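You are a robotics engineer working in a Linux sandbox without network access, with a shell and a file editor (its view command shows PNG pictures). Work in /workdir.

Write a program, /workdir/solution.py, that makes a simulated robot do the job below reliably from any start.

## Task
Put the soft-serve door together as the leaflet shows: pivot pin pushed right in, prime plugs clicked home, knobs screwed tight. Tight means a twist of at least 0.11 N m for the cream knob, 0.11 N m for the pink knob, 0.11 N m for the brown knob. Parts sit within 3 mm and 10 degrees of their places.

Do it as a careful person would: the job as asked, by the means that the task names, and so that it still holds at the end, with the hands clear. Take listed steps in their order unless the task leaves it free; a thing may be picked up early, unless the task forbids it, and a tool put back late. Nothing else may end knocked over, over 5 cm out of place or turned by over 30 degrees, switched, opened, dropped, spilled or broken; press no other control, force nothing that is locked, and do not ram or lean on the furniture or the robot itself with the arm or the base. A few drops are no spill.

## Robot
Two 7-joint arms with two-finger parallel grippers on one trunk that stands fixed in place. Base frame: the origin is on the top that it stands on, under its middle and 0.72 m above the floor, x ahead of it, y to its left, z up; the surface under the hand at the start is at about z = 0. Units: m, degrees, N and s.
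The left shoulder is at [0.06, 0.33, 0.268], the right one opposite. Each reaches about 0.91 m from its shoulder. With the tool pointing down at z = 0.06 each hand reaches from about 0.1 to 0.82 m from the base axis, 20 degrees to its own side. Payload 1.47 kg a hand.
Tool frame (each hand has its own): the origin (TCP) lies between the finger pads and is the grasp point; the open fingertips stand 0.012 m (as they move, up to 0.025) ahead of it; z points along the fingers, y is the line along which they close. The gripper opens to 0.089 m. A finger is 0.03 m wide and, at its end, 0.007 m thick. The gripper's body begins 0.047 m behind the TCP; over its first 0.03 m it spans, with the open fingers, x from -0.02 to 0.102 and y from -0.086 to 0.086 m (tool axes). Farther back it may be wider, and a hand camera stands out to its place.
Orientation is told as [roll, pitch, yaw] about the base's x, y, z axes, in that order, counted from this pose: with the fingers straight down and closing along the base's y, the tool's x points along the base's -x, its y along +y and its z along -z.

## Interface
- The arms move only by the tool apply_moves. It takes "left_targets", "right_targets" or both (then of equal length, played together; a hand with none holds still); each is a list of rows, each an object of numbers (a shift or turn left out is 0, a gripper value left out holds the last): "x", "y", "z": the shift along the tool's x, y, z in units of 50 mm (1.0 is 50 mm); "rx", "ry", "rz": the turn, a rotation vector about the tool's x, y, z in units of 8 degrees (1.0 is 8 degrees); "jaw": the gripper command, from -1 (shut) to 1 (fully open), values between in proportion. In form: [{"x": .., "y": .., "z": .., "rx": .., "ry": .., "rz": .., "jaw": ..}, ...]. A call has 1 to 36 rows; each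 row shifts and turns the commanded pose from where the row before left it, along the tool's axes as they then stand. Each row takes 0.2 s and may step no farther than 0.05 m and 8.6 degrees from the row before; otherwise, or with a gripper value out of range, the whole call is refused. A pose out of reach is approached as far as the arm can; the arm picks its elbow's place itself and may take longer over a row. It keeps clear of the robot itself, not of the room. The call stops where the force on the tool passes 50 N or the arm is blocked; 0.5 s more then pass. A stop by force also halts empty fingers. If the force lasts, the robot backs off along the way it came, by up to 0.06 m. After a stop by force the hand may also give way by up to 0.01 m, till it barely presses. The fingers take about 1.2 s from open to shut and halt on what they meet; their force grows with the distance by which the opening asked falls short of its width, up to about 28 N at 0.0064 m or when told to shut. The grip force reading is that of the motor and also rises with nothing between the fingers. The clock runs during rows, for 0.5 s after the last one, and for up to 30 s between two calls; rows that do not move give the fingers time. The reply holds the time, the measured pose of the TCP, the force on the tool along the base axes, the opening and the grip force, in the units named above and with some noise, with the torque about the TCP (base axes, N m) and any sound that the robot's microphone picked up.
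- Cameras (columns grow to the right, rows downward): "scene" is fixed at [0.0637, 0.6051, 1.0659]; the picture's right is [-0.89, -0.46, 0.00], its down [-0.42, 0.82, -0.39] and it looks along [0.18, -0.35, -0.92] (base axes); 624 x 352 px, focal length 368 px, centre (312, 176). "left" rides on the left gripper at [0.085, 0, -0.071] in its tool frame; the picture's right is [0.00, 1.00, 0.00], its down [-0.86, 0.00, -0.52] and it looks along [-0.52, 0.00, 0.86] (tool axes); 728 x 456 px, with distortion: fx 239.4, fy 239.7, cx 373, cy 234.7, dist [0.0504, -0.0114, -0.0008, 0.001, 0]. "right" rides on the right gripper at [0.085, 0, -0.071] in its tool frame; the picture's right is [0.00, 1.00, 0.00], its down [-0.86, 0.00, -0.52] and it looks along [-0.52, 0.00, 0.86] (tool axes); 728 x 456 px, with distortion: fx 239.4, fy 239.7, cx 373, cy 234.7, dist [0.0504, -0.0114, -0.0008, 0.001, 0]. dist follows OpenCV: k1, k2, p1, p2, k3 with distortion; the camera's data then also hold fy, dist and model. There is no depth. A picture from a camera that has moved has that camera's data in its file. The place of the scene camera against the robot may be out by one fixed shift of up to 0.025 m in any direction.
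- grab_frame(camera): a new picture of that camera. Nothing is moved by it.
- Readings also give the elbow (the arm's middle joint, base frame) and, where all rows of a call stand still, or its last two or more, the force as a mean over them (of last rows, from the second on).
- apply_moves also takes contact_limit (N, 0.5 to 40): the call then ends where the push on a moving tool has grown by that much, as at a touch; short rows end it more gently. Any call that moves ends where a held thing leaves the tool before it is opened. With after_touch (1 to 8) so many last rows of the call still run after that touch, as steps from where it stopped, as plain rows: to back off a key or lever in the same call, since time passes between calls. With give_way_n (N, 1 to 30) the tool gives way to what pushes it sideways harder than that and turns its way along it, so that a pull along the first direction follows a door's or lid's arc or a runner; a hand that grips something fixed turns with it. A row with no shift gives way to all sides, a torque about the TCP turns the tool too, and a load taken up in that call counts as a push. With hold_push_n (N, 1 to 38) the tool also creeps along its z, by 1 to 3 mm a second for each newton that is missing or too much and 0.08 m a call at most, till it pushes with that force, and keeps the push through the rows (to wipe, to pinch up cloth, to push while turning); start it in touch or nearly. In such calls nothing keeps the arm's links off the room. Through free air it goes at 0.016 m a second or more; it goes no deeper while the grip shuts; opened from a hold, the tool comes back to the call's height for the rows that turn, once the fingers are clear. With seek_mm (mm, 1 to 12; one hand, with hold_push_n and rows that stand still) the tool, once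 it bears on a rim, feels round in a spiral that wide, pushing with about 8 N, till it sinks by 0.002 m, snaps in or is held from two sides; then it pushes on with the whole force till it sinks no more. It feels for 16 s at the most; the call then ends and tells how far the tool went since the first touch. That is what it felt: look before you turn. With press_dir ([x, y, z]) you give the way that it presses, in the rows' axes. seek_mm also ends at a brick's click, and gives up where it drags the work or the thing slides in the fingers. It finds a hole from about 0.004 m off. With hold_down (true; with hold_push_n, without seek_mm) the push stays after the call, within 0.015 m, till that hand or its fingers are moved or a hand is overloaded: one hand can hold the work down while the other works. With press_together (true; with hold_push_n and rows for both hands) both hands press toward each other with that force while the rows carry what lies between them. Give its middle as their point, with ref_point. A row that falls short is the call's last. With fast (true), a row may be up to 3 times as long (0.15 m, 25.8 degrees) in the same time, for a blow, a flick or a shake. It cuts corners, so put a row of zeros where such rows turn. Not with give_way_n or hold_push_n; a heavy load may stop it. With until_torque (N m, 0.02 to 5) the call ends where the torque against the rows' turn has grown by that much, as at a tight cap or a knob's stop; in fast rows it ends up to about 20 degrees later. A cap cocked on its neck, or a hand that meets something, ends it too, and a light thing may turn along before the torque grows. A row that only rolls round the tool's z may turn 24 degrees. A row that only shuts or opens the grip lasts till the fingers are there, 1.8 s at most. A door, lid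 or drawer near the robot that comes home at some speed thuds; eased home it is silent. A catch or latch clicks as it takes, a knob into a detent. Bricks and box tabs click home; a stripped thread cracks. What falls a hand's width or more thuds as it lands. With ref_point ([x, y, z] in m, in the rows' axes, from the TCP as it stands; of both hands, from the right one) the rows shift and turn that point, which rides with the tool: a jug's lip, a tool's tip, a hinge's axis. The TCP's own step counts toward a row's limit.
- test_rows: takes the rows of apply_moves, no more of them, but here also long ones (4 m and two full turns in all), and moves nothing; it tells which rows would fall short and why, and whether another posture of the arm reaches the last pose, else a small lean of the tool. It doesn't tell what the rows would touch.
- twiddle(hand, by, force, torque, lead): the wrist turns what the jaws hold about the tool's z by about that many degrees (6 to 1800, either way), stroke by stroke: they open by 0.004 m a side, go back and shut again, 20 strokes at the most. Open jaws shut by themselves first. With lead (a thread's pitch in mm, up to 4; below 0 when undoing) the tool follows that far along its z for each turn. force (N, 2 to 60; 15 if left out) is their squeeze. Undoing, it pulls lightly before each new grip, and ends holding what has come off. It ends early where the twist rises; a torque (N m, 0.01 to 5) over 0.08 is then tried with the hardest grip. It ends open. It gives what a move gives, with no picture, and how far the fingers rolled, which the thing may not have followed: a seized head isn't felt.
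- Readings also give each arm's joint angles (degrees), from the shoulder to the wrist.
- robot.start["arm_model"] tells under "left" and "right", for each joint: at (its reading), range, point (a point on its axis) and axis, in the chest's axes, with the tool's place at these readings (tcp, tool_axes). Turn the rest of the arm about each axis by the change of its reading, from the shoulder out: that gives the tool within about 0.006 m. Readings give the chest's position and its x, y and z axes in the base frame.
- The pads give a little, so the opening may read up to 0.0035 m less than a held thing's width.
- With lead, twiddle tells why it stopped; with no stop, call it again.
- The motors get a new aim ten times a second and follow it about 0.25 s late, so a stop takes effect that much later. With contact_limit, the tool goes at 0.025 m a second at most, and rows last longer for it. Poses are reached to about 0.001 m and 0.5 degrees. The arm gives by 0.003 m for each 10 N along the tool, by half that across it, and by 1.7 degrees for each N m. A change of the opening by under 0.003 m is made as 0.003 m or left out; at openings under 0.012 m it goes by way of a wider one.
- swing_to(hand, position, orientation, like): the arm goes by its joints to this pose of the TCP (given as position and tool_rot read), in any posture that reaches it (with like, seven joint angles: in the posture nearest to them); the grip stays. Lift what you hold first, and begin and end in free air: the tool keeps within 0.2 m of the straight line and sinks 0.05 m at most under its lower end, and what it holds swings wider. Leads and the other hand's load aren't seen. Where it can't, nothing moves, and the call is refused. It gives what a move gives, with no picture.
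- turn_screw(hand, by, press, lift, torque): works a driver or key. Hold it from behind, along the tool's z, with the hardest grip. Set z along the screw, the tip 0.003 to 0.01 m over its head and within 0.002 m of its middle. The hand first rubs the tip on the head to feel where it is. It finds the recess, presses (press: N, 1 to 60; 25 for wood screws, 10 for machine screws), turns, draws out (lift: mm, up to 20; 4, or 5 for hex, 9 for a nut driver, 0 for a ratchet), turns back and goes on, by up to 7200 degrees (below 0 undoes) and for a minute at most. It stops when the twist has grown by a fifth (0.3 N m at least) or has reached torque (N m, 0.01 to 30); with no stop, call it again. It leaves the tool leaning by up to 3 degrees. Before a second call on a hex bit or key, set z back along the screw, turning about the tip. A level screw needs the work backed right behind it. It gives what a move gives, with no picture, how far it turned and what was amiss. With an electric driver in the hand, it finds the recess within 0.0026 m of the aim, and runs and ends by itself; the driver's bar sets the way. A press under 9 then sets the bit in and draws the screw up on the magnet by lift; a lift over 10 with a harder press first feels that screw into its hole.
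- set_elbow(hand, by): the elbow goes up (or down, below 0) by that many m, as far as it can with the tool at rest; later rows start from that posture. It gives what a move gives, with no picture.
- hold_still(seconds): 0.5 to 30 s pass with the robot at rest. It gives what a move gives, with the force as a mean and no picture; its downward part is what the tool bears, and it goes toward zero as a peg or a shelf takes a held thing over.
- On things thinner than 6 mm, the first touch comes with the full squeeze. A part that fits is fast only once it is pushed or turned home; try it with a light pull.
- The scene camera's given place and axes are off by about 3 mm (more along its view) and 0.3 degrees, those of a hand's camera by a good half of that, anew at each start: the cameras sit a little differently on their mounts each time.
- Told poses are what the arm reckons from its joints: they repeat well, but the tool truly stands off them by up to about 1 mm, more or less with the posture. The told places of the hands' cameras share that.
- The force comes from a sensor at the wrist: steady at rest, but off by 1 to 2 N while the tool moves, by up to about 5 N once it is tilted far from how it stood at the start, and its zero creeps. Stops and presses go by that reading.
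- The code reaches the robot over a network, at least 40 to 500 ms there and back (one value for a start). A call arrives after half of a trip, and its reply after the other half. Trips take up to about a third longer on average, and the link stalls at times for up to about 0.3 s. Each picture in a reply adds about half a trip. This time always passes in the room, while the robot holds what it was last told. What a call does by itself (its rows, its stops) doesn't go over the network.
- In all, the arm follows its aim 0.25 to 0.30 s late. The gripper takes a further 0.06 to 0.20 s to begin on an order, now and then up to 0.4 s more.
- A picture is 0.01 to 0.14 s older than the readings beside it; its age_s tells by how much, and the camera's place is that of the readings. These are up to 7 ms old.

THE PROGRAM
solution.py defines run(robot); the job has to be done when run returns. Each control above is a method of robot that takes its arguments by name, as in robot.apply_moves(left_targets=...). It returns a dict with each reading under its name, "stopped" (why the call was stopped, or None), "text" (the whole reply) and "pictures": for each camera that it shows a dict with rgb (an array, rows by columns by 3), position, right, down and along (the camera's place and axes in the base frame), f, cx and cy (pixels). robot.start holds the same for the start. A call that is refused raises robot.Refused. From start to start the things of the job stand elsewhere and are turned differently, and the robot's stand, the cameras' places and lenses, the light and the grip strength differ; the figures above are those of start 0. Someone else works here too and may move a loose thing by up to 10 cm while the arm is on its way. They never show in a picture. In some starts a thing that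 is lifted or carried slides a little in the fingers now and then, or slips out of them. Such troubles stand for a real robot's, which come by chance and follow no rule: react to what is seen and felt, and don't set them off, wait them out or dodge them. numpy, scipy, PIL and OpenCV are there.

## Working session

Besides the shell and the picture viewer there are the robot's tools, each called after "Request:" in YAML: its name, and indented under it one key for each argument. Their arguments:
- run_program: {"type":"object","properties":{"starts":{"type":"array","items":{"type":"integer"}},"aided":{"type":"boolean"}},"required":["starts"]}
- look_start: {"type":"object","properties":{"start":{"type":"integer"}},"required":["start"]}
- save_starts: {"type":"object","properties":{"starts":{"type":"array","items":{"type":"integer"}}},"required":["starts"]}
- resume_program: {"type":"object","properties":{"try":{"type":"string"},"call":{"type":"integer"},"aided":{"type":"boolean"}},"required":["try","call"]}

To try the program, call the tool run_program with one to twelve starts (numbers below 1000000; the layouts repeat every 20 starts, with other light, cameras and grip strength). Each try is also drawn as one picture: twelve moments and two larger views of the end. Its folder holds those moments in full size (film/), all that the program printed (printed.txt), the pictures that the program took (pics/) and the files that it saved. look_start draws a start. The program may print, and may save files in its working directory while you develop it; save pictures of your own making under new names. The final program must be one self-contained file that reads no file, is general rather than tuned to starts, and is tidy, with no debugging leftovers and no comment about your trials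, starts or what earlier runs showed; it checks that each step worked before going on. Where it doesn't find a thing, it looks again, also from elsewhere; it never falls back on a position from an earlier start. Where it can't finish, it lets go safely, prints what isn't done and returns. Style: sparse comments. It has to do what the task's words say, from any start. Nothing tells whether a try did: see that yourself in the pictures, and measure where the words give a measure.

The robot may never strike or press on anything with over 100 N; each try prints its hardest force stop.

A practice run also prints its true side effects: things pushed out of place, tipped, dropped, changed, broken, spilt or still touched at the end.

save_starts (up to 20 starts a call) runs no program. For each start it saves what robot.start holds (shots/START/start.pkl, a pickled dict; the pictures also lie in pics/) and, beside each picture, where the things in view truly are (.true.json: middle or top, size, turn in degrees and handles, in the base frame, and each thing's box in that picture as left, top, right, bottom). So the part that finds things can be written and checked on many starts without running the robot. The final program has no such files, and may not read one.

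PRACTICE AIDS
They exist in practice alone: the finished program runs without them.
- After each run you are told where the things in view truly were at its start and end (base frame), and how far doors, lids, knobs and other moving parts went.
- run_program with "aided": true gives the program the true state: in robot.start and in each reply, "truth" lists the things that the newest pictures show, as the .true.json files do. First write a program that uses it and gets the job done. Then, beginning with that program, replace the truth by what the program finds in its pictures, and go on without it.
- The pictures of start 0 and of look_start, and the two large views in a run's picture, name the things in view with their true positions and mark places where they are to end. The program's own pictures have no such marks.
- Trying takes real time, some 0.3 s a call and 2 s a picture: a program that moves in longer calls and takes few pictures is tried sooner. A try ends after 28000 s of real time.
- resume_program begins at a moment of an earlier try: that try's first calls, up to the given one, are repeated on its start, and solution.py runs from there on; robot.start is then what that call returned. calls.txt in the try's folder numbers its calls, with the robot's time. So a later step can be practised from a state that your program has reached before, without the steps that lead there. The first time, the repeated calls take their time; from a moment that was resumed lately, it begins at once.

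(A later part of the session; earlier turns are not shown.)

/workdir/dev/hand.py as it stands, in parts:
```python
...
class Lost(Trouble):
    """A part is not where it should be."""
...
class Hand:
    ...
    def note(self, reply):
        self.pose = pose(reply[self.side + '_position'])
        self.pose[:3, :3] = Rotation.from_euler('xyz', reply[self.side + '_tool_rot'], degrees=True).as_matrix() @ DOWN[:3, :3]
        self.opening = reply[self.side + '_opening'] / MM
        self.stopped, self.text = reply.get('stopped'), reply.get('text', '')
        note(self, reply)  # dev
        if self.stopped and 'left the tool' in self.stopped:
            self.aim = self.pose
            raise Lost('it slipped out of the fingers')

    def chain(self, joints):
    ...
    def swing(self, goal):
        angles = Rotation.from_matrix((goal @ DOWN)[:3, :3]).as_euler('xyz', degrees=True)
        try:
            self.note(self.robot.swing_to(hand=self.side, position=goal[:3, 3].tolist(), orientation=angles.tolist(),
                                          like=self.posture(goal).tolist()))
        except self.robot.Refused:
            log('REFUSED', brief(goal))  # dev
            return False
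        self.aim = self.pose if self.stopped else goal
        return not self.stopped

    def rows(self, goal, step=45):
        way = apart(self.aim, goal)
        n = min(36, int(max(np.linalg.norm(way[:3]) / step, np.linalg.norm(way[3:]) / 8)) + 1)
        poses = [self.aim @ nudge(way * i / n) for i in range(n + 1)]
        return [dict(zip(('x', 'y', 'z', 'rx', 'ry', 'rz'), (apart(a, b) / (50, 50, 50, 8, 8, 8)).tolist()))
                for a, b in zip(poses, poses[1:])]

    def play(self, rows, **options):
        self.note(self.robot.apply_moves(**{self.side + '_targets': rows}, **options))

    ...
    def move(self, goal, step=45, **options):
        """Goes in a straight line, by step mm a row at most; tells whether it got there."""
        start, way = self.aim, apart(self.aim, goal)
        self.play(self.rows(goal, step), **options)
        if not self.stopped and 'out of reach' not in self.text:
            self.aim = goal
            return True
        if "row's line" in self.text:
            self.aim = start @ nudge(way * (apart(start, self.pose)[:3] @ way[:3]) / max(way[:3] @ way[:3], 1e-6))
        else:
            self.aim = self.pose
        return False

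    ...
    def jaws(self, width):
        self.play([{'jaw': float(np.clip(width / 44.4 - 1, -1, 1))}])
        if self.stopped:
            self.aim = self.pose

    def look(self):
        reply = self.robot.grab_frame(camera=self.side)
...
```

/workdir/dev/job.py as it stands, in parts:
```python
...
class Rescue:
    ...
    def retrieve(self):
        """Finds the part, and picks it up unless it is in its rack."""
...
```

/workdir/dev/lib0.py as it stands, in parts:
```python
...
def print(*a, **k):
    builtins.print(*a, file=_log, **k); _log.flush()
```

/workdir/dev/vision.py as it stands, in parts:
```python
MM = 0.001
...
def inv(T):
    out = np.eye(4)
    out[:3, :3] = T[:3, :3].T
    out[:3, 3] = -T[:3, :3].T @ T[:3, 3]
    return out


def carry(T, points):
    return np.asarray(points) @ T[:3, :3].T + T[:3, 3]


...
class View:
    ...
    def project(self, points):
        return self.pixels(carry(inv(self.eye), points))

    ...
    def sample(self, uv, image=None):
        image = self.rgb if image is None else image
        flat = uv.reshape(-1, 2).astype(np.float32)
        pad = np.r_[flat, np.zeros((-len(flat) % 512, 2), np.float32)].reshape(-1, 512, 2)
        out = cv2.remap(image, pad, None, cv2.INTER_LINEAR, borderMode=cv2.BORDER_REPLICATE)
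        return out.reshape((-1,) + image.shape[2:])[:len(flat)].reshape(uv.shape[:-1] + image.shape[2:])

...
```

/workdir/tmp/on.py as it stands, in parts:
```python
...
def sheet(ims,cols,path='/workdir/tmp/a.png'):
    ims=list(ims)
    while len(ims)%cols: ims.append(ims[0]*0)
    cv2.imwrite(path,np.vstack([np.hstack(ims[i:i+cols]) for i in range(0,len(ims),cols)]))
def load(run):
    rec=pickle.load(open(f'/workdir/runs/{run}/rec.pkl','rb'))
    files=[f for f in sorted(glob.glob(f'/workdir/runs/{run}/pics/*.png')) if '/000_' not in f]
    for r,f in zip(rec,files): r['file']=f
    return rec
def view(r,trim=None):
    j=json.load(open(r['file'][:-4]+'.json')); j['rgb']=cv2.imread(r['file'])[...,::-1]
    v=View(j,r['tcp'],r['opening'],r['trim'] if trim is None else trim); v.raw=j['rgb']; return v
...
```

```bash
cd /workdir && for f in mk.sh build.sh final.sh sm.sh rs.sh tmp/on.py tmp/d.py tmp/off2.py tmp/c1.py tmp/c3.py dev/e23.py; do echo "#### $f"; cat $f; done; ls runs | tail -40; df -h /workdir | tail -1
```

```text
#### mk.sh
#!/bin/bash
cd /workdir/dev; cat "$@" > ../solution.py
#### build.sh
#!/bin/bash
cd /workdir; ./mk.sh head.py debug.py vision.py models.py search.py hand.py job.py; python3 -m pyflakes solution.py 2>/dev/null | head; python3 -c "import ast;ast.parse(open('solution.py').read())"
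#### final.sh
#!/bin/bash
cd /workdir/dev; cat head.py vision.py models.py search.py hand.py job.py | grep -v '# dev$' | cat -s | python3 -c "
import sys,re
s=sys.stdin.read()
s=re.sub(r'\n+(?=(def |class |@dataclass))','\n\n\n',s); s=s.replace('@dataclass\n\n\n','@dataclass\n')
s=re.sub(r'(\n {4,}[^\n]*\n)\n(?=[A-Z_]+ = )',r'\1\n\n',s)
open('../solution.py','w').write(s)"
cd ..; python3 -m pyflakes solution.py; python3 -c "import ast;ast.parse(open('solution.py').read())"; grep -nE '\b(log|tag|truth|seen|note)\(' solution.py | grep -v 'self.note\|hand.note\|def note'; wc -l solution.py
#### sm.sh
#!/bin/bash
# one line per part: sm.sh 021_start8
grep -E '^[0-9]+ (PART|GRIP|HELD|SLIDE|LEFT|SEEK|STANDS|YAW|RED|TOUCH|REFUSED|DROP|CONFIRM|GUESSES|PLAN|GAUGE|PUSHED|PRESSED|TIGHT|TROUBLE|NOTE)' /workdir/runs/$1/log.txt | sed -E 's/array//g; s/np.float64//g; s/[][(),]//g; s/ +/ /g; s/\. / /g; s/-0 /0 /g; s/^[0-9]+ //; s/HELD high/H/; s/GRIP 0 0 0 [0-9.]+ 0 [0-9.]+ *//; s/^LEFT/L/; s/^STANDS/S/; s/ None//; s/\.0 / /g' | awk '/^PART/{printf "\n%s %s:",substr($2,1,1),$3; next} {printf "%s|",$0}' | cut -c1-${W:-300}; echo
#### rs.sh
#!/bin/bash
for d in /workdir/runs/$1_*; do echo "# ${d##*_}"; W=${W:-520} /workdir/sm.sh ${d##*/} | sed -E 's/GRIP[^|]*\|//g; s/REFUSED[^|]*/R/g; s/CONFIRM/C/g; s/GUESSES/G/g; s/PLAN/P/g; s/HELD stuck[^|]*\|//g; s/\|\|/|/g; s/TROUBLE it/!!/' | grep .; grep -h Error $d/log.txt; done
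#### tmp/on.py
import pickle, json, glob, time, re
for f in ('head','vision','models','search'): exec(open(f'/workdir/dev/{f}.py').read())
np.set_printoptions(precision=2,suppress=True,linewidth=170)
def recview(r,trim=np.eye(4)):
    v=View(r['pic'],r['position'],r['opening']*1000,trim); v.raw=r['pic']['rgb']; return v
def flat(T): return np.r_[T[:3,3]*1000,heading(T)]
def draw(v,bodies,others=[],scale=2,crop=None,gamma=.7,centre=None):
    im=cv2.resize(np.ascontiguousarray((255*(v.raw[...,::-1]/255)**gamma).astype('uint8')),None,fx=scale,fy=scale,interpolation=cv2.INTER_CUBIC)
    pts=v.edges(bodies,others)[1] if bodies else []
    for u in pts: cv2.circle(im,tuple(np.round(((u+0.5)*scale-0.5)*16).astype(int)),10,(255,0,255),-1,cv2.LINE_AA,4)
    if crop is not None:
        w,h=crop; c=np.array(centre)*scale if centre is not None else ((np.min(pts,0)+np.max(pts,0))/2*scale).astype(int)
        x=int(np.clip(c[0]-w//2,0,im.shape[1]-w)); y=int(np.clip(c[1]-h//2,0,im.shape[0]-h)); im=im[y:y+h,x:x+w]
    return im
def sheet(ims,cols,path='/workdir/tmp/a.png'):
    ims=list(ims)
    while len(ims)%cols: ims.append(ims[0]*0)
    cv2.imwrite(path,np.vstack([np.hstack(ims[i:i+cols]) for i in range(0,len(ims),cols)]))
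def load(run):
    rec=pickle.load(open(f'/workdir/runs/{run}/rec.pkl','rb'))
    files=[f for f in sorted(glob.glob(f'/workdir/runs/{run}/pics/*.png')) if '/000_' not in f]
    for r,f in zip(rec,files): r['file']=f
    return rec
def view(r,trim=None):
    j=json.load(open(r['file'][:-4]+'.json')); j['rgb']=cv2.imread(r['file'])[...,::-1]
    v=View(j,r['tcp'],r['opening'],r['trim'] if trim is None else trim); v.raw=j['rgb']; return v
SH=dict(seal=SEAL,liner=LINER,valve=VALVE,lever=LEVER,pin=PIN,card=CARD,plug=PLUG,knob=KNOB)
#### tmp/d.py
exec(open('/workdir/tmp/on.py').read())
RACK={'door':DOOR,'seal rack':SEAL_RACK,'valve rack':VALVE_RACK,'lever rack':LEVER_RACK}
def sets(run):
    out=[];cur={}
    for r in load(run):
        if r['tag']=='over':
            cur[r['spot']]=r
            if 'state' in r: out.append(dict(views=cur,state=r['state'],lost=r.get('lost'))); cur={}
    return out
def bodies_of(state):
    F=state['frames']
    return [(RACK[n],T) for n,T in F.items()], {p:(SH[p.split()[-1]],F[s]@T) for p,(s,T) in state['where'].items()}
#### tmp/off2.py
import pickle,sys,time,json,glob
exec(open('/workdir/tmp/d.py').read())
exec(''.join(open(f'/workdir/dev/{f}.py').read() for f in ('hand','job')))
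np.set_printoptions(precision=1,suppress=True,linewidth=200)
LAST=[]
def log(*a): LAST.append(a)
def note(*a): pass
def brief(T): return np.r_[T[:3, 3] / MM, Rotation.from_matrix((T @ DOWN)[:3, :3]).as_euler('xyz', degrees=True)]
class R: pass
def job_of(st):
    r=R(); r.start=pickle.load(open('/workdir/shots/0/start.pkl','rb'))
    job=Job(r); stands={s.name:s for s in (job.door,*job.racks)}
    for n,T in st['frames'].items(): stands[n].frame=T; stands[n].parts={}
    job.named={p.name:p for p in job.todo}
    for n,(s,T) in st['where'].items(): stands[s].parts[job.named[n]]=T
    left=job.door.frame[1,3]>0
    job.hand,job.spare=[Hand(r,x) for x in (('left','right') if left else ('right','left'))]
    return job
#### tmp/c1.py
import sys
exec(open('/workdir/tmp/d.py').read())
rec=load(sys.argv[1]); k=int(sys.argv[2])
idx=[i for i,r in enumerate(rec) if r['tag']=='close' and r.get('share',0)>0.5]
print(idx,[round(rec[i]['share'],2) for i in idx])
i=idx[k]; r=rec[i]; T=r['found']; sh=SH[r['part'].split()[-1]]
print(r['part'],T[:3,3]*1000,T[:3,:3])
ims=[]
for j in (i-2,i-1,i):
    v=view(rec[j]); c=v.project(T[:3,3][None])[0]
    ims.append(draw(v,[(sh,T)],[],2,(520,440),centre=c))
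sheet(ims,3)
#### tmp/c3.py
exec(open('/workdir/tmp/off2.py').read())
rec=load('044_start112'); r=rec[91]; job=job_of(r['state']); part=job.named[r['part']]; T=r['found']
res=Rescue(job,part); t=time.time(); G=res.grips(T); print(len(G),time.time()-t,[flat(s) for s in res.spots])
print(flat(job.racks[2].frame), carry(T,[(0,0,.047),(0,0,0),(0.04,0,0.015)])*1000)
for g in G[:20]: print(brief(T@g),round(job.room(T@g,part),1),job.hand.reaches(T@g),[next(res.places(goal,g),None) is not None for goal in GOALS])
#### dev/e23.py


def run(robot):
    import traceback
    job = Job(robot)
    job.survey()
    hand = job.hand
    rng = np.random.default_rng(int(abs(job.racks[0].frame[0, 3]) * 1e6))
    for i in ORDER:
        part = job.todo[i]
        log('PART', part.name)
        try:
            try:
                grip, seat, short = job.pick(part)
                drop(job, part, grip, seat, rng)
            except Lost: pass
            job.held = None
            robot.hold_still(seconds=2)
            for _ in range(8):
                try:
                    if job.held: Rescue(job, part).put_away()
                    elif part in part.rack.parts: log('NOTE RESCUED'); break
                    else: Rescue(job, part).retrieve()
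                except Lost as l: log('NOTE', l); job.held = None
            else: raise Trouble('too many')
        except Exception as t:
            isinstance(t, Trouble) or log(traceback.format_exc())
            log('TROUBLE', t); hand.rise(); hand.jaws(89); job.held = None
            job.before = job.overview(), job.layout()
ORDER = [0, 3, 6, 9, 15, 18, 12]
040_start106
040_start107
040_start108
040_start109
040_start110
040_start111
041_start41
041_start45
041_start48
041_start54
042_start41
042_start45
042_start48
042_start54
043_start42
043_start43
043_start49
043_start51
044_start112
044_start113
044_start114
044_start115
044_start116
044_start117
044_start118
044_start119
044_start120
044_start121
044_start122
044_start123
045_start121
045_start122
046_start112
046_start113
046_start121
046_start122
047_start60
047_start65
047_start68
047_start74
/dev/vda        252G  7.1G   75G   9% /
```

```bash
cd /workdir && grep -n -B2 -A14 'PART .*seal' runs/047_start68/log.txt | cut -c1-230 | sed -n 1,60p; echo; grep -h -A1 'PART .*seal' runs/0{33,40,44,47}_*/log.txt | grep GRIP | sed -E 's/^[0-9]+ GRIP//; s/[][]//g' | awk '{print $1,$2,$3}' | sort | uniq -c | sort -rn
```

```text
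39-45     swing<travel<overview [ 260.3  549.2  359.8   -0.2    0.2 -179.8] w 88.7 0.1 F [-0.2, 0.3, -0.3] q [-45 -35  -2 127  -1  88 -46] 
40-45     picture 13
41:45 PART left seal
42-45 GRIP [ 0.  0.  0. 16.  0.  8.]
43-48     swing<travel<approach [387.1 523.7 330.1  -0.1  -0.  175.2] w 88.7 0.0 F [0.1, 0.4, 0.0] q [-30 -19  -1 120   0  80 -35] 
44-51     move<travel [387.6 523.8 144.9  -0.1  -0.  175.2] w 88.7 0.1 F [-0.3, 0.1, -0.1] q [-28 -10  -2 143  -1  48 -35] 
45-52     jaws<approach [387.7 523.8 144.9  -0.1  -0.  175.2] w 41.5 0.1 F [-0.3, -0.1, -0.1] q [-28 -10  -2 143  -1  48 -35] 
46-52     picture 14
47-52 REFIT [-2.9 -1.9 -0.6  0.  -0.   0.1] [0.82, 444.0] [1.0, 76.0] at [384.3 521.4  19.   -4.7] (array([384., 522.,  21.]), -95.0, 0)
48-53     move<approach [384.3 521.9 144.7  -0.1  -0.  175.2] w 41.5 0.1 F [-0.4, -0.1, -0.2] q [-28 -11  -2 144  -1  48 -35] 
49-57     move<approach [384.7 521.8  64.8  -0.1  -0.  175.2] w 41.5 0.1 F [-0.4, 0.6, -0.2] q [-28   0  -3 148   0  32 -35] 
50-57     picture 15
51-57 REFIT [-0.  -0.3 -0.2  0.  -0.  -0. ] [0.67, 425.0] [0.84, 76.0] at [384.3 521.1  18.8  -4.8] (array([384., 522.,  21.]), -95.0, 0)
52-58     move<approach [384.7 521.7  65.1  -0.1  -0.  175.2] w 41.5 0.1 F [-0.1, 0.6, -0.1] q [-28   0  -3 148   0  32 -35] 
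53-60     move<approach [384.1 521.2  39.8  -0.1  -0.  175.2] w 41.5 0.0 F [0.0, -0.1, 0.1] q [-28   4  -3 148   0  27 -36] 
54-61     jaws<take [384.  521.2  40.2  -0.1  -0.  175.2] w 19.5 1.7 F [-0.5, -0.3, 1.6] q [-28   4  -3 148   0  27 -36] 
55-62     move<take [384.2 522.   52.6  -0.1  -0.  175.2] w 19.5 2.3 F [-0.1, 0.3, -0.2] q [-28   2  -3 148   0  30 -35] 
--
72-75     picture 19
73-75 RED 580 [-0.4  0.5]
74:75 PART middle seal
75-75 GRIP [ 0.  0.  0. 16.  0.  8.]
76-77     move<rise [ 236.   305.2  329.4    0.1    0.2 -179.9] w 40.5 0.1 F [-0.3, 0.0, -0.3] q [  6 -61   1 144   1  97   7] 
77-78     swing<travel<approach [379.9 467.6 330.9  -0.1  -0.1 175.1] w 40.5 0.1 F [-0.1, 0.1, 0.3] q [-22 -25  -1 124   0  81 -28] 
78-80     move<travel [379.3 466.1 145.3   0.   -0.2 175.1] w 40.5 0.1 F [-0.4, -0.1, 0.0] q [-21 -17  -2 149  -1  48 -27] 
79-81     jaws<approach [379.1 466.4 145.5   0.   -0.1 175.1] w 40.5 0.0 F [-0.2, 0.1, 0.0] q [-21 -17  -2 149  -1  48 -27] 
80-81     picture 20
81-81 REFIT [-0.4  0.3  0.2 -0.  -0.  -0. ] [0.8, 368.0] [1.0, 76.0] at [379.3 466.6  19.   -4.8] (array([379., 467.,  21.]), -95.0, 0)
82-82     move<approach [380.  466.9 145.3   0.   -0.1 175.1] w 40.5 0.1 F [-0.2, 0.0, -0.2] q [-21 -17  -2 149  -1  48 -27] 
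83-86     move<approach [379.5 467.1  65.    0.   -0.1 175.2] w 40.5 0.0 F [-0.5, -0.4, -0.2] q [-21  -5  -2 154   0  31 -28] 
84-86     picture 21
85-86 REFIT [ 0.5 -0.2 -0.  -0.  -0.   0.2] [0.73, 351.0] [0.88, 76.0] at [379.8 466.4  18.9  -4.6] (array([379., 467.,  21.]), -95.0, 0)
86-87     move<approach [380.  466.3  65.2   0.   -0.1 175.1] w 40.5 0.0 F [-0.5, -0.3, -0.2] q [-21  -5  -2 153   0  31 -28] 
87-88     move<approach [379.7 467.   40.1   0.   -0.1 175.2] w 40.5 0.1 F [-0.1, -0.1, -0.1] q [-21   0  -2 154   0  26 -28] 
88-90     jaws<take [379.7 467.   40.2   0.   -0.1 175.2] w 19.5 1.8 F [0.2, 0.1, 0.4] q [-21   0  -2 154   0  26 -28] 

    113 0. 0. 0.
      3 15. 8. -5.
      2 15. 0. 0.
      1 15. 15. 0.
```

```bash
cd /workdir && for d in runs/0{22,26,33,34,35,36,37,40,44,45,46,47}_*; do n=$(grep -c 'left the tool\|NOTE it is not\|NOTE the grip\|NOTE it slipped' $d/log.txt 2>/dev/null); [ "$n" != 0 ] && { echo "$d"; awk '/PART/{p=$3" "$4} /left the tool|NOTE it is not|NOTE the grip/{print "   ",p,substr($0,1,150)}' $d/log.txt | head -4; }; done
```

```text
runs/022_start0
    middle valve 373     move<pick [ 137.3  529.5  129.1    0.     0.2 -159.1] w 0.0 13.8 F [-0.4, -0.6, 0.3] q [-66 -51  -3 173  -2  57 -46] stopped in row 1 (left ha
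runs/022_start1
    pivot pin 583     move<insert [202.6 109.5 196.   -0.9   2.2  90.3] w 0.0 23.1 F [0.1, 0.0, 0.9] q [ 58 -44  -1 159   0  62 -32] head pan, tilt: [25.8, 62.6] | 
runs/022_start14
    vanilla card 626     move<insert [298.5 -73.3 326.3   0.5   0.2  90.6] w 0.0 22.7 F [0.0, -0.2, -0.4] q [ 39 -25   7 124   3  81 134] head pan, tilt: [-21.5, 63.1]
runs/022_start19
    pink knob 764     move<rise [ 201.5 -196.9  329.3    0.5    0.3    9.1] w 0.0 22.5 F [-0.6, 0.0, 0.0] q [-34 -78  28 138  31 115 158] stops so far: 1, the harde
runs/022_start9
    right seal 110     jaws<pick [ 377.4  -30.8   40.3    0.2    0.  -174.7] w 19.6 2.3 F [-0.3, 0.1, 0.5] q [ 40  13   4 136  -2  31  39] stopped in row 1 (right ha
runs/026_start11
    left seal 71 NOTE it is not to be seen
runs/040_start102
    middle lever 423     move<rise [175.3 -65.4 275.8  -0.1   0.1 154.5] w 0.0 21.9 F [0.5, 0.0, -0.9] q [ 71 -13   3 122   0  70  48] stopped in row 5 (left hand): th
runs/040_start107
    middle seal 121     jaws<pick [361.  458.4  39.7   0.1   0.1 164.2] w 19.8 1.9 F [-0.7, 0.3, 0.0] q [-22  -3  -1 158   0  25 -39] stopped in row 1 (left hand): th
runs/044_start112
    middle lever 538     move<rise [ 267.6 -494.6  223.5    0.     0.3  178.3] w 0.0 22.8 F [0.0, -0.6, 0.1] q [-38 -42   0 153   0  69 -37] stopped in row 4 (right ha
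runs/044_start113
    pink knob 1060     swing<travel<insert [ 357.7 -461.1  344.1    0.6    0.1 -169.7] w 0.0 21.1 F [0.2, -0.6, -0.4] q [-25 -30   1 126   0  84 -34] heard: thud | 
runs/044_start121
    pivot pin 745 NOTE it is not to be seen
    pivot pin 907     move<rise [323.7 -38.8 267.3   0.1   0.3 102.6] w 0.0 21.0 F [-0.3, -0.6, 0.4] q [ 44  -5  10 116   1  69 -24] stopped in row 5 (left hand): t
    pivot pin 1005 NOTE it is not to be seen
runs/044_start122
    pivot pin 520     move<rise [ 280.6 -136.5  289.1   -0.1    0.1   64.1] w 0.0 23.0 F [0.2, -0.6, 0.5] q [ 60   7   6  98  -1  74 -51] stopped in row 6 (left han
    vanilla card 1029     swing<travel<<genexpr> [307.   22.1 340.6   0.2  -0.2 129. ] w 0.0 22.9 F [2.5, 2.0, 0.2] q [109 -25 -46 114 -18  84  17] heard: thud | stopp
runs/046_start112
    middle liner 246     move<take [225.1  76.  141.4  -0.1   0.  167.8] w 0.0 11.5 F [0.4, 0.1, -0.1] q [ 66   1   2 131   0  48  80] stopped in row 1 (right hand): t
    left lever 1366     move<rise [ 269.6 -441.9  245.7   -0.1   -5.8  118.6] w 0.0 22.3 F [0.5, -0.3, -0.8] q [-30 -44  -1 150   2  80  30] stopped in row 5 (right 
runs/046_start113
    chocolate card 1339     move<rise [ 184.8 -536.8  329.8   -0.1    0.1  103.9] w 0.0 22.2 F [-1.1, 0.5, -0.8] q [-57 -47  -1 138  -1  89  18] heard: thud | stopped in
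runs/046_start121
    right seal 845 NOTE the grip missed it
runs/047_start68
    middle seal 91     move<take [380.1 467.1  44.8  -0.1  -0.1 175.2] w 19.5 2.0 F [-0.2, 0.2, 0.2] q [-21  -1  -2 154   0  27 -28] stopped in row 1 (left hand): the
    middle seal 200 NOTE it is not to be seen
    middle seal 592 NOTE it is not to be seen
    middle seal 747 NOTE it is not to be seen
```

```bash
cd /workdir && grep -A8 '^90.*jaws<take' runs/047_start68/log.txt | cut -c1-330; echo; grep -B1 -A3 '^121 .*jaws<pick' runs/040_start107/log.txt | cut -c1-330; echo; grep -B3 -A2 'NOTE the grip missed' runs/046_start121/log.txt | cut -c1-250; echo; grep -B12 'NOTE it is not' runs/026_start11/log.txt | cut -c1-200;  grep -B3 -A4 'left the tool' runs/046_start112/log.txt | cut -c1-250 | head -9
```

```text
90     jaws<take [379.7 467.   40.2   0.   -0.1 175.2] w 19.5 1.8 F [0.2, 0.1, 0.4] q [-21   0  -2 154   0  26 -28] 
91     move<take [380.1 467.1  44.8  -0.1  -0.1 175.2] w 19.5 2.0 F [-0.2, 0.2, 0.2] q [-21  -1  -2 154   0  27 -28] stopped in row 1 (left hand): the held thing left the tool; the commanded pose is now the measured one
91 NOTE it slipped out of the fingers
93     move<rise [379.3 467.7 329.4  -0.1  -0.1 175.1] w 19.5 1.2 F [-0.5, 0.1, 0.0] q [-20 -26  -3 125  -1  81 -27] 
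94     jaws<retrieve [379.2 467.9 329.2   0.   -0.1 175.1] w 88.7 0.1 F [-0.7, 0.1, -0.2] q [-20 -25  -3 125  -1  81 -27] heard: thud
96     swing<travel<refind [440.4 466.7 330.1   0.   -0.2 179.8] w 88.7 0.2 F [-0.3, 0.1, 0.1] q [-19 -14   0 115   0  79 -20] 
96     picture 22
96 FIND seal rack [379.8 466.9  -1.   -4.6] [(np.float64(0.75), 286), (np.float64(0.75), 286), (np.float64(0.75), 286)]
98     swing<travel<close_ups [379.3 467.3 330.2  -0.3   0.1 133.2] w 88.7 0.0 F [-0.1, 0.3, -0.6] q [-22 -26  -1 125   0  80 -70] 

118     move<approach [361.  458.4  39.5   0.1   0.1 164.2] w 40.3 0.1 F [-0.5, 0.2, -0.3] q [-22  -3  -1 158   0  25 -39] 
121     jaws<pick [361.  458.4  39.7   0.1   0.1 164.2] w 19.8 1.9 F [-0.7, 0.3, 0.0] q [-22  -3  -1 158   0  25 -39] stopped in row 1 (left hand): the held thing left the tool; the commanded pose is now the measured one
121 NOTE it slipped out of the fingers
121 GRIP [ 0.  0.  0. 16.  0.  8.]
124     move<rise [361.1 458.1 330.1   0.    0.2 164.2] w 19.8 1.6 F [-0.5, 0.6, -0.4] q [-21 -30  -2 128  -1  82 -38] 

842     move<approach [294.2 455.7  41.2   5.2  -8.  175.7] w 40.3 0.1 F [-0.7, -0.6, 0.6] q [-27  -9  -1 162   0  37 -32] 
844     jaws<take [294.5 455.6  41.7   5.2  -8.  175.7] w 23.1 0.6 F [-0.6, -0.5, 0.5] q [-27  -9  -1 162   0  37 -32] 
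845     jaws<take [294.4 455.6  41.6   5.2  -8.  175.6] w 41.6 0.0 F [-0.7, -0.7, 0.4] q [-27  -9  -1 162   0  37 -32] 
845 NOTE the grip missed it
847     move<rise [294.7 455.  329.7   5.1  -7.9 175.7] w 41.6 0.1 F [-0.5, -0.3, -0.3] q [-28 -33   0 129   0  94 -32] 
848     jaws<retrieve [295.  455.2 330.2   5.1  -7.9 175.7] w 88.9 0.1 F [-0.6, -0.4, 0.1] q [-28 -33   0 129   0  94 -32] 

62     move<insert [ 232.  -194.3  160.8    0.1   -0.   179.9] w 20.8 1.3 F [0.3, -0.1, 0.0] q [ 39 -52  -1 168  -1  64  39] 
64     move<insert [ 231.9 -194.   154.4    0.1   -0.   179.9] w 20.1 0.0 F [-0.5, 0.0, 0.8] q [ 39 -51   0 169   0  62  39] stopped in row 5 (right hand): CONTACT
64 LEFT 3.2
64     picture 10
64 HELD stuck [-4.2  2.8  8. ] 11 0
66     move<insert [ 232.  -194.   164.8    0.     0.1  179.9] w 20.1 0.1 F [0.0, 0.0, -0.1] q [ 39 -52   0 168   0  64  39] 
67     move<insert [ 232.2 -194.5  194.8    0.     0.1  179.9] w 19.5 0.0 F [-0.1, 0.1, 0.3] q [ 39 -54   0 164   0  70  39] 
68     move<insert [ 256.  -175.5  330.5    0.     0.1  179.9] w 19.5 0.1 F [0.1, -0.3, 0.1] q [ 39 -45   0 137   0  88  39] 
68     picture 11
71     move<insert [ 231.7 -194.5  194.7    0.1   -0.   179.9] w 20.1 0.1 F [0.0, 0.5, -0.1] q [ 39 -54   0 163   0  70  39] 
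71     picture 12
71 RED 141 [20.  -1.2]
71 NOTE it is not to be seen
241     move<approach [224.8  76.3 136.8   0.   -0.  167.8] w 46.3 0.1 F [0.4, 0.0, 0.1] q [ 67   1   1 132   0  47  80] 
243     move<approach [224.8  76.2 111.7   0.   -0.  167.8] w 46.3 0.0 F [0.3, 0.1, 0.1] q [ 67   4   1 133   0  43  80] 
244     jaws<take [224.7  76.1 111.8   0.   -0.  167.8] w 33.6 28.0 F [0.5, -0.1, 0.4] q [ 67   4   1 133   0  43  80] 
246     move<take [225.1  76.  141.4  -0.1   0.  167.8] w 0.0 11.5 F [0.4, 0.1, -0.1] q [ 66   1   2 131   0  48  80] stopped in row 1 (right hand): the held thing left the tool; the commanded pose is now the measured one
246 NOTE it slipped out of the fingers
248     move<rise [224.4  76.3 329.7  -0.1   0.  167.8] w 0.0 20.1 F [0.3, -0.2, -0.1] q [ 64  -8   3 109   0  79  80] 
250     jaws<retrieve [225.   76.1 330.5   0.   -0.  167.8] w 88.8 0.0 F [0.4, 0.2, -0.1] q [ 64  -8   3 109   0  79  80] 
252     swing<travel<refind [280.6  88.  330.4   0.1  -0.  179.8] w 88.8 0.0 F [0.6, 0.3, 0.5] q [ 62  -1   0 102   0  80  62] 
--
```

```bash
cd /workdir
grep -hE ' w (1[89]|2[0-2])\.[0-9] ' runs/0{33,40,44,47}_*/log.txt | grep -E 'insert|take|pick|rise' | awk '{for(i=1;i<=NF;i++) if($i=="w"){w=$(i+1);f=$(i+2)}; if(f<6 && w<21.2) print $2, f}' | sed -E 's/<.* / /' | awk '{b=($2<0.3)?"<0.3":($2<0.6)?"<0.6":($2<0.9)?"<0.9":($2<1.2)?"<1.2":">=1.2"; c[$1" "b]++} END{for(k in c) print k,c[k]}' | sort; grep -h 'jaws<take\|jaws<pick' runs/0{33,40,44,47}_*/log.txt | awk '{for(i=1;i<=NF;i++) if($i=="w"){w=$(i+1);f=$(i+2)}; if(f<6 && w<26) print int(w*2)/2}' | sort -n | uniq -c
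```

```text
jaws <0.3 93
jaws <0.6 1
jaws >=1.2 117
move <0.3 73
move <0.9 1
move <1.2 1
move >=1.2 690
swing <0.3 4
swing >=1.2 115
      4 17.5
     16 18
      9 18.5
     13 19
     66 19.5
     20 20
```

```bash
cd /workdir && cat > tmp/c9.py <<'E'
exec(open('/workdir/tmp/d.py').read())
ims=[]
def face(v,T):
    side=np.sign(carry(inv(T),v.eye[:3,3])[0])
    g=np.stack(np.meshgrid([1.5*side],np.arange(-25,25.1,.25),np.arange(60,-.1,-.25),indexing='ij'),-1)[0].transpose(1,0,2)
    return (255*v.sample(v.project(carry(T,g.reshape(-1,3)*MM))).reshape(*g.shape[:2],3)[:,::int(-side)*-1,::-1]**.7).astype('uint8')
rec=load('044_start122')
for i,r in enumerate(rec):
    if r['tag']=='close' and r.get('share',0)>0.5 and 'card' in r['part']:
        for j in (i-2,i-1,i): ims.append(face(view(rec[j]),r['found']))
for run in ('044_start114','044_start117'):
  for r in load(run):
    if r['tag']=='done' and 'card' in r['part']: ims.append(face(view(r),r['door']@r['seat']))
print(len(ims)); sheet(ims[-8:],4)
E
python3 tmp/c9.py
```

```text
10
```

View /workdir/tmp/a.png

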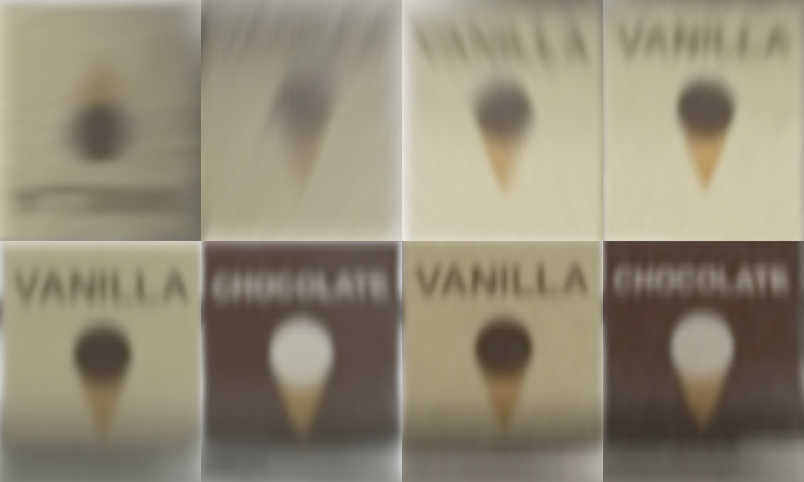

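```bash
cd /workdir && cp dev/job.py dev/job_v4.py && cp dev/hand.py dev/hand_v4.py && python3 - <<'E'
import re
p='/workdir/dev/hand.py'; s=open(p).read()
s=s.replace("""        self.opening = reply[self.side + '_opening'] / MM
        self.stopped, self.text = reply.get('stopped'), reply.get('text', '')
        note(self, reply)  # dev
        if self.stopped and 'left the tool' in self.stopped:
            self.aim = self.pose
            raise Lost('it slipped out of the fingers')
""","""        self.opening, self.squeeze = reply[self.side + '_opening'] / MM, reply[self.side + '_grip_force']
        self.stopped, self.text = reply.get('stopped'), reply.get('text', '')
        self.slipped = 'left the tool' in (self.stopped or '')
        note(self, reply)  # dev
        if self.slipped:
            self.aim = self.pose
            if not self.holds(self.opening) or self.opening < 1:
                raise Lost('it slipped out of the fingers')

    def holds(self, width):
        return self.squeeze > 0.6 and abs(self.opening - width) < 2.5
""")
s=s.replace("""        self.aim = self.pose if self.stopped else goal
        return not self.stopped
""","""        self.aim = self.pose if self.stopped else goal
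        return self.swing(goal) if self.slipped else not self.stopped
""")
s=s.replace("""        self.play(self.rows(goal, step), **options)
        if not self.stopped and""","""        self.play(self.rows(goal, step), **options)
        if self.slipped:
            return self.move(goal, step, **options)
        if not self.stopped and""")
s=s.replace("""        if self.stopped:
            self.aim = self.pose

    def look""","""        if self.slipped:
            self.jaws(width)
        elif self.stopped:
            self.aim = self.pose

    def look""")
open(p,'w').write(s)
E
grep -n "slipped" dev/hand.py; grep -h "grab_frame\|picture" runs/047_start68/calls.txt | head -2; grep -h ' w [0-3]\.[0-9] ' runs/044_*/log.txt | grep -E 'take' | awk '{for(i=1;i<=NF;i++) if($i=="w"){print $(i+1)}}' | sort -n | uniq -c
```

```text
37:        self.slipped = 'left the tool' in (self.stopped or '')
39:        if self.slipped:
42:                raise Lost('it slipped out of the fingers')
88:        return self.swing(goal) if self.slipped else not self.stopped
107:        if self.slipped:
141:        if self.slipped:
2 3.5 s grab_frame
4 6.2 s grab_frame
     12 2.7
     16 2.8
     12 2.9
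```

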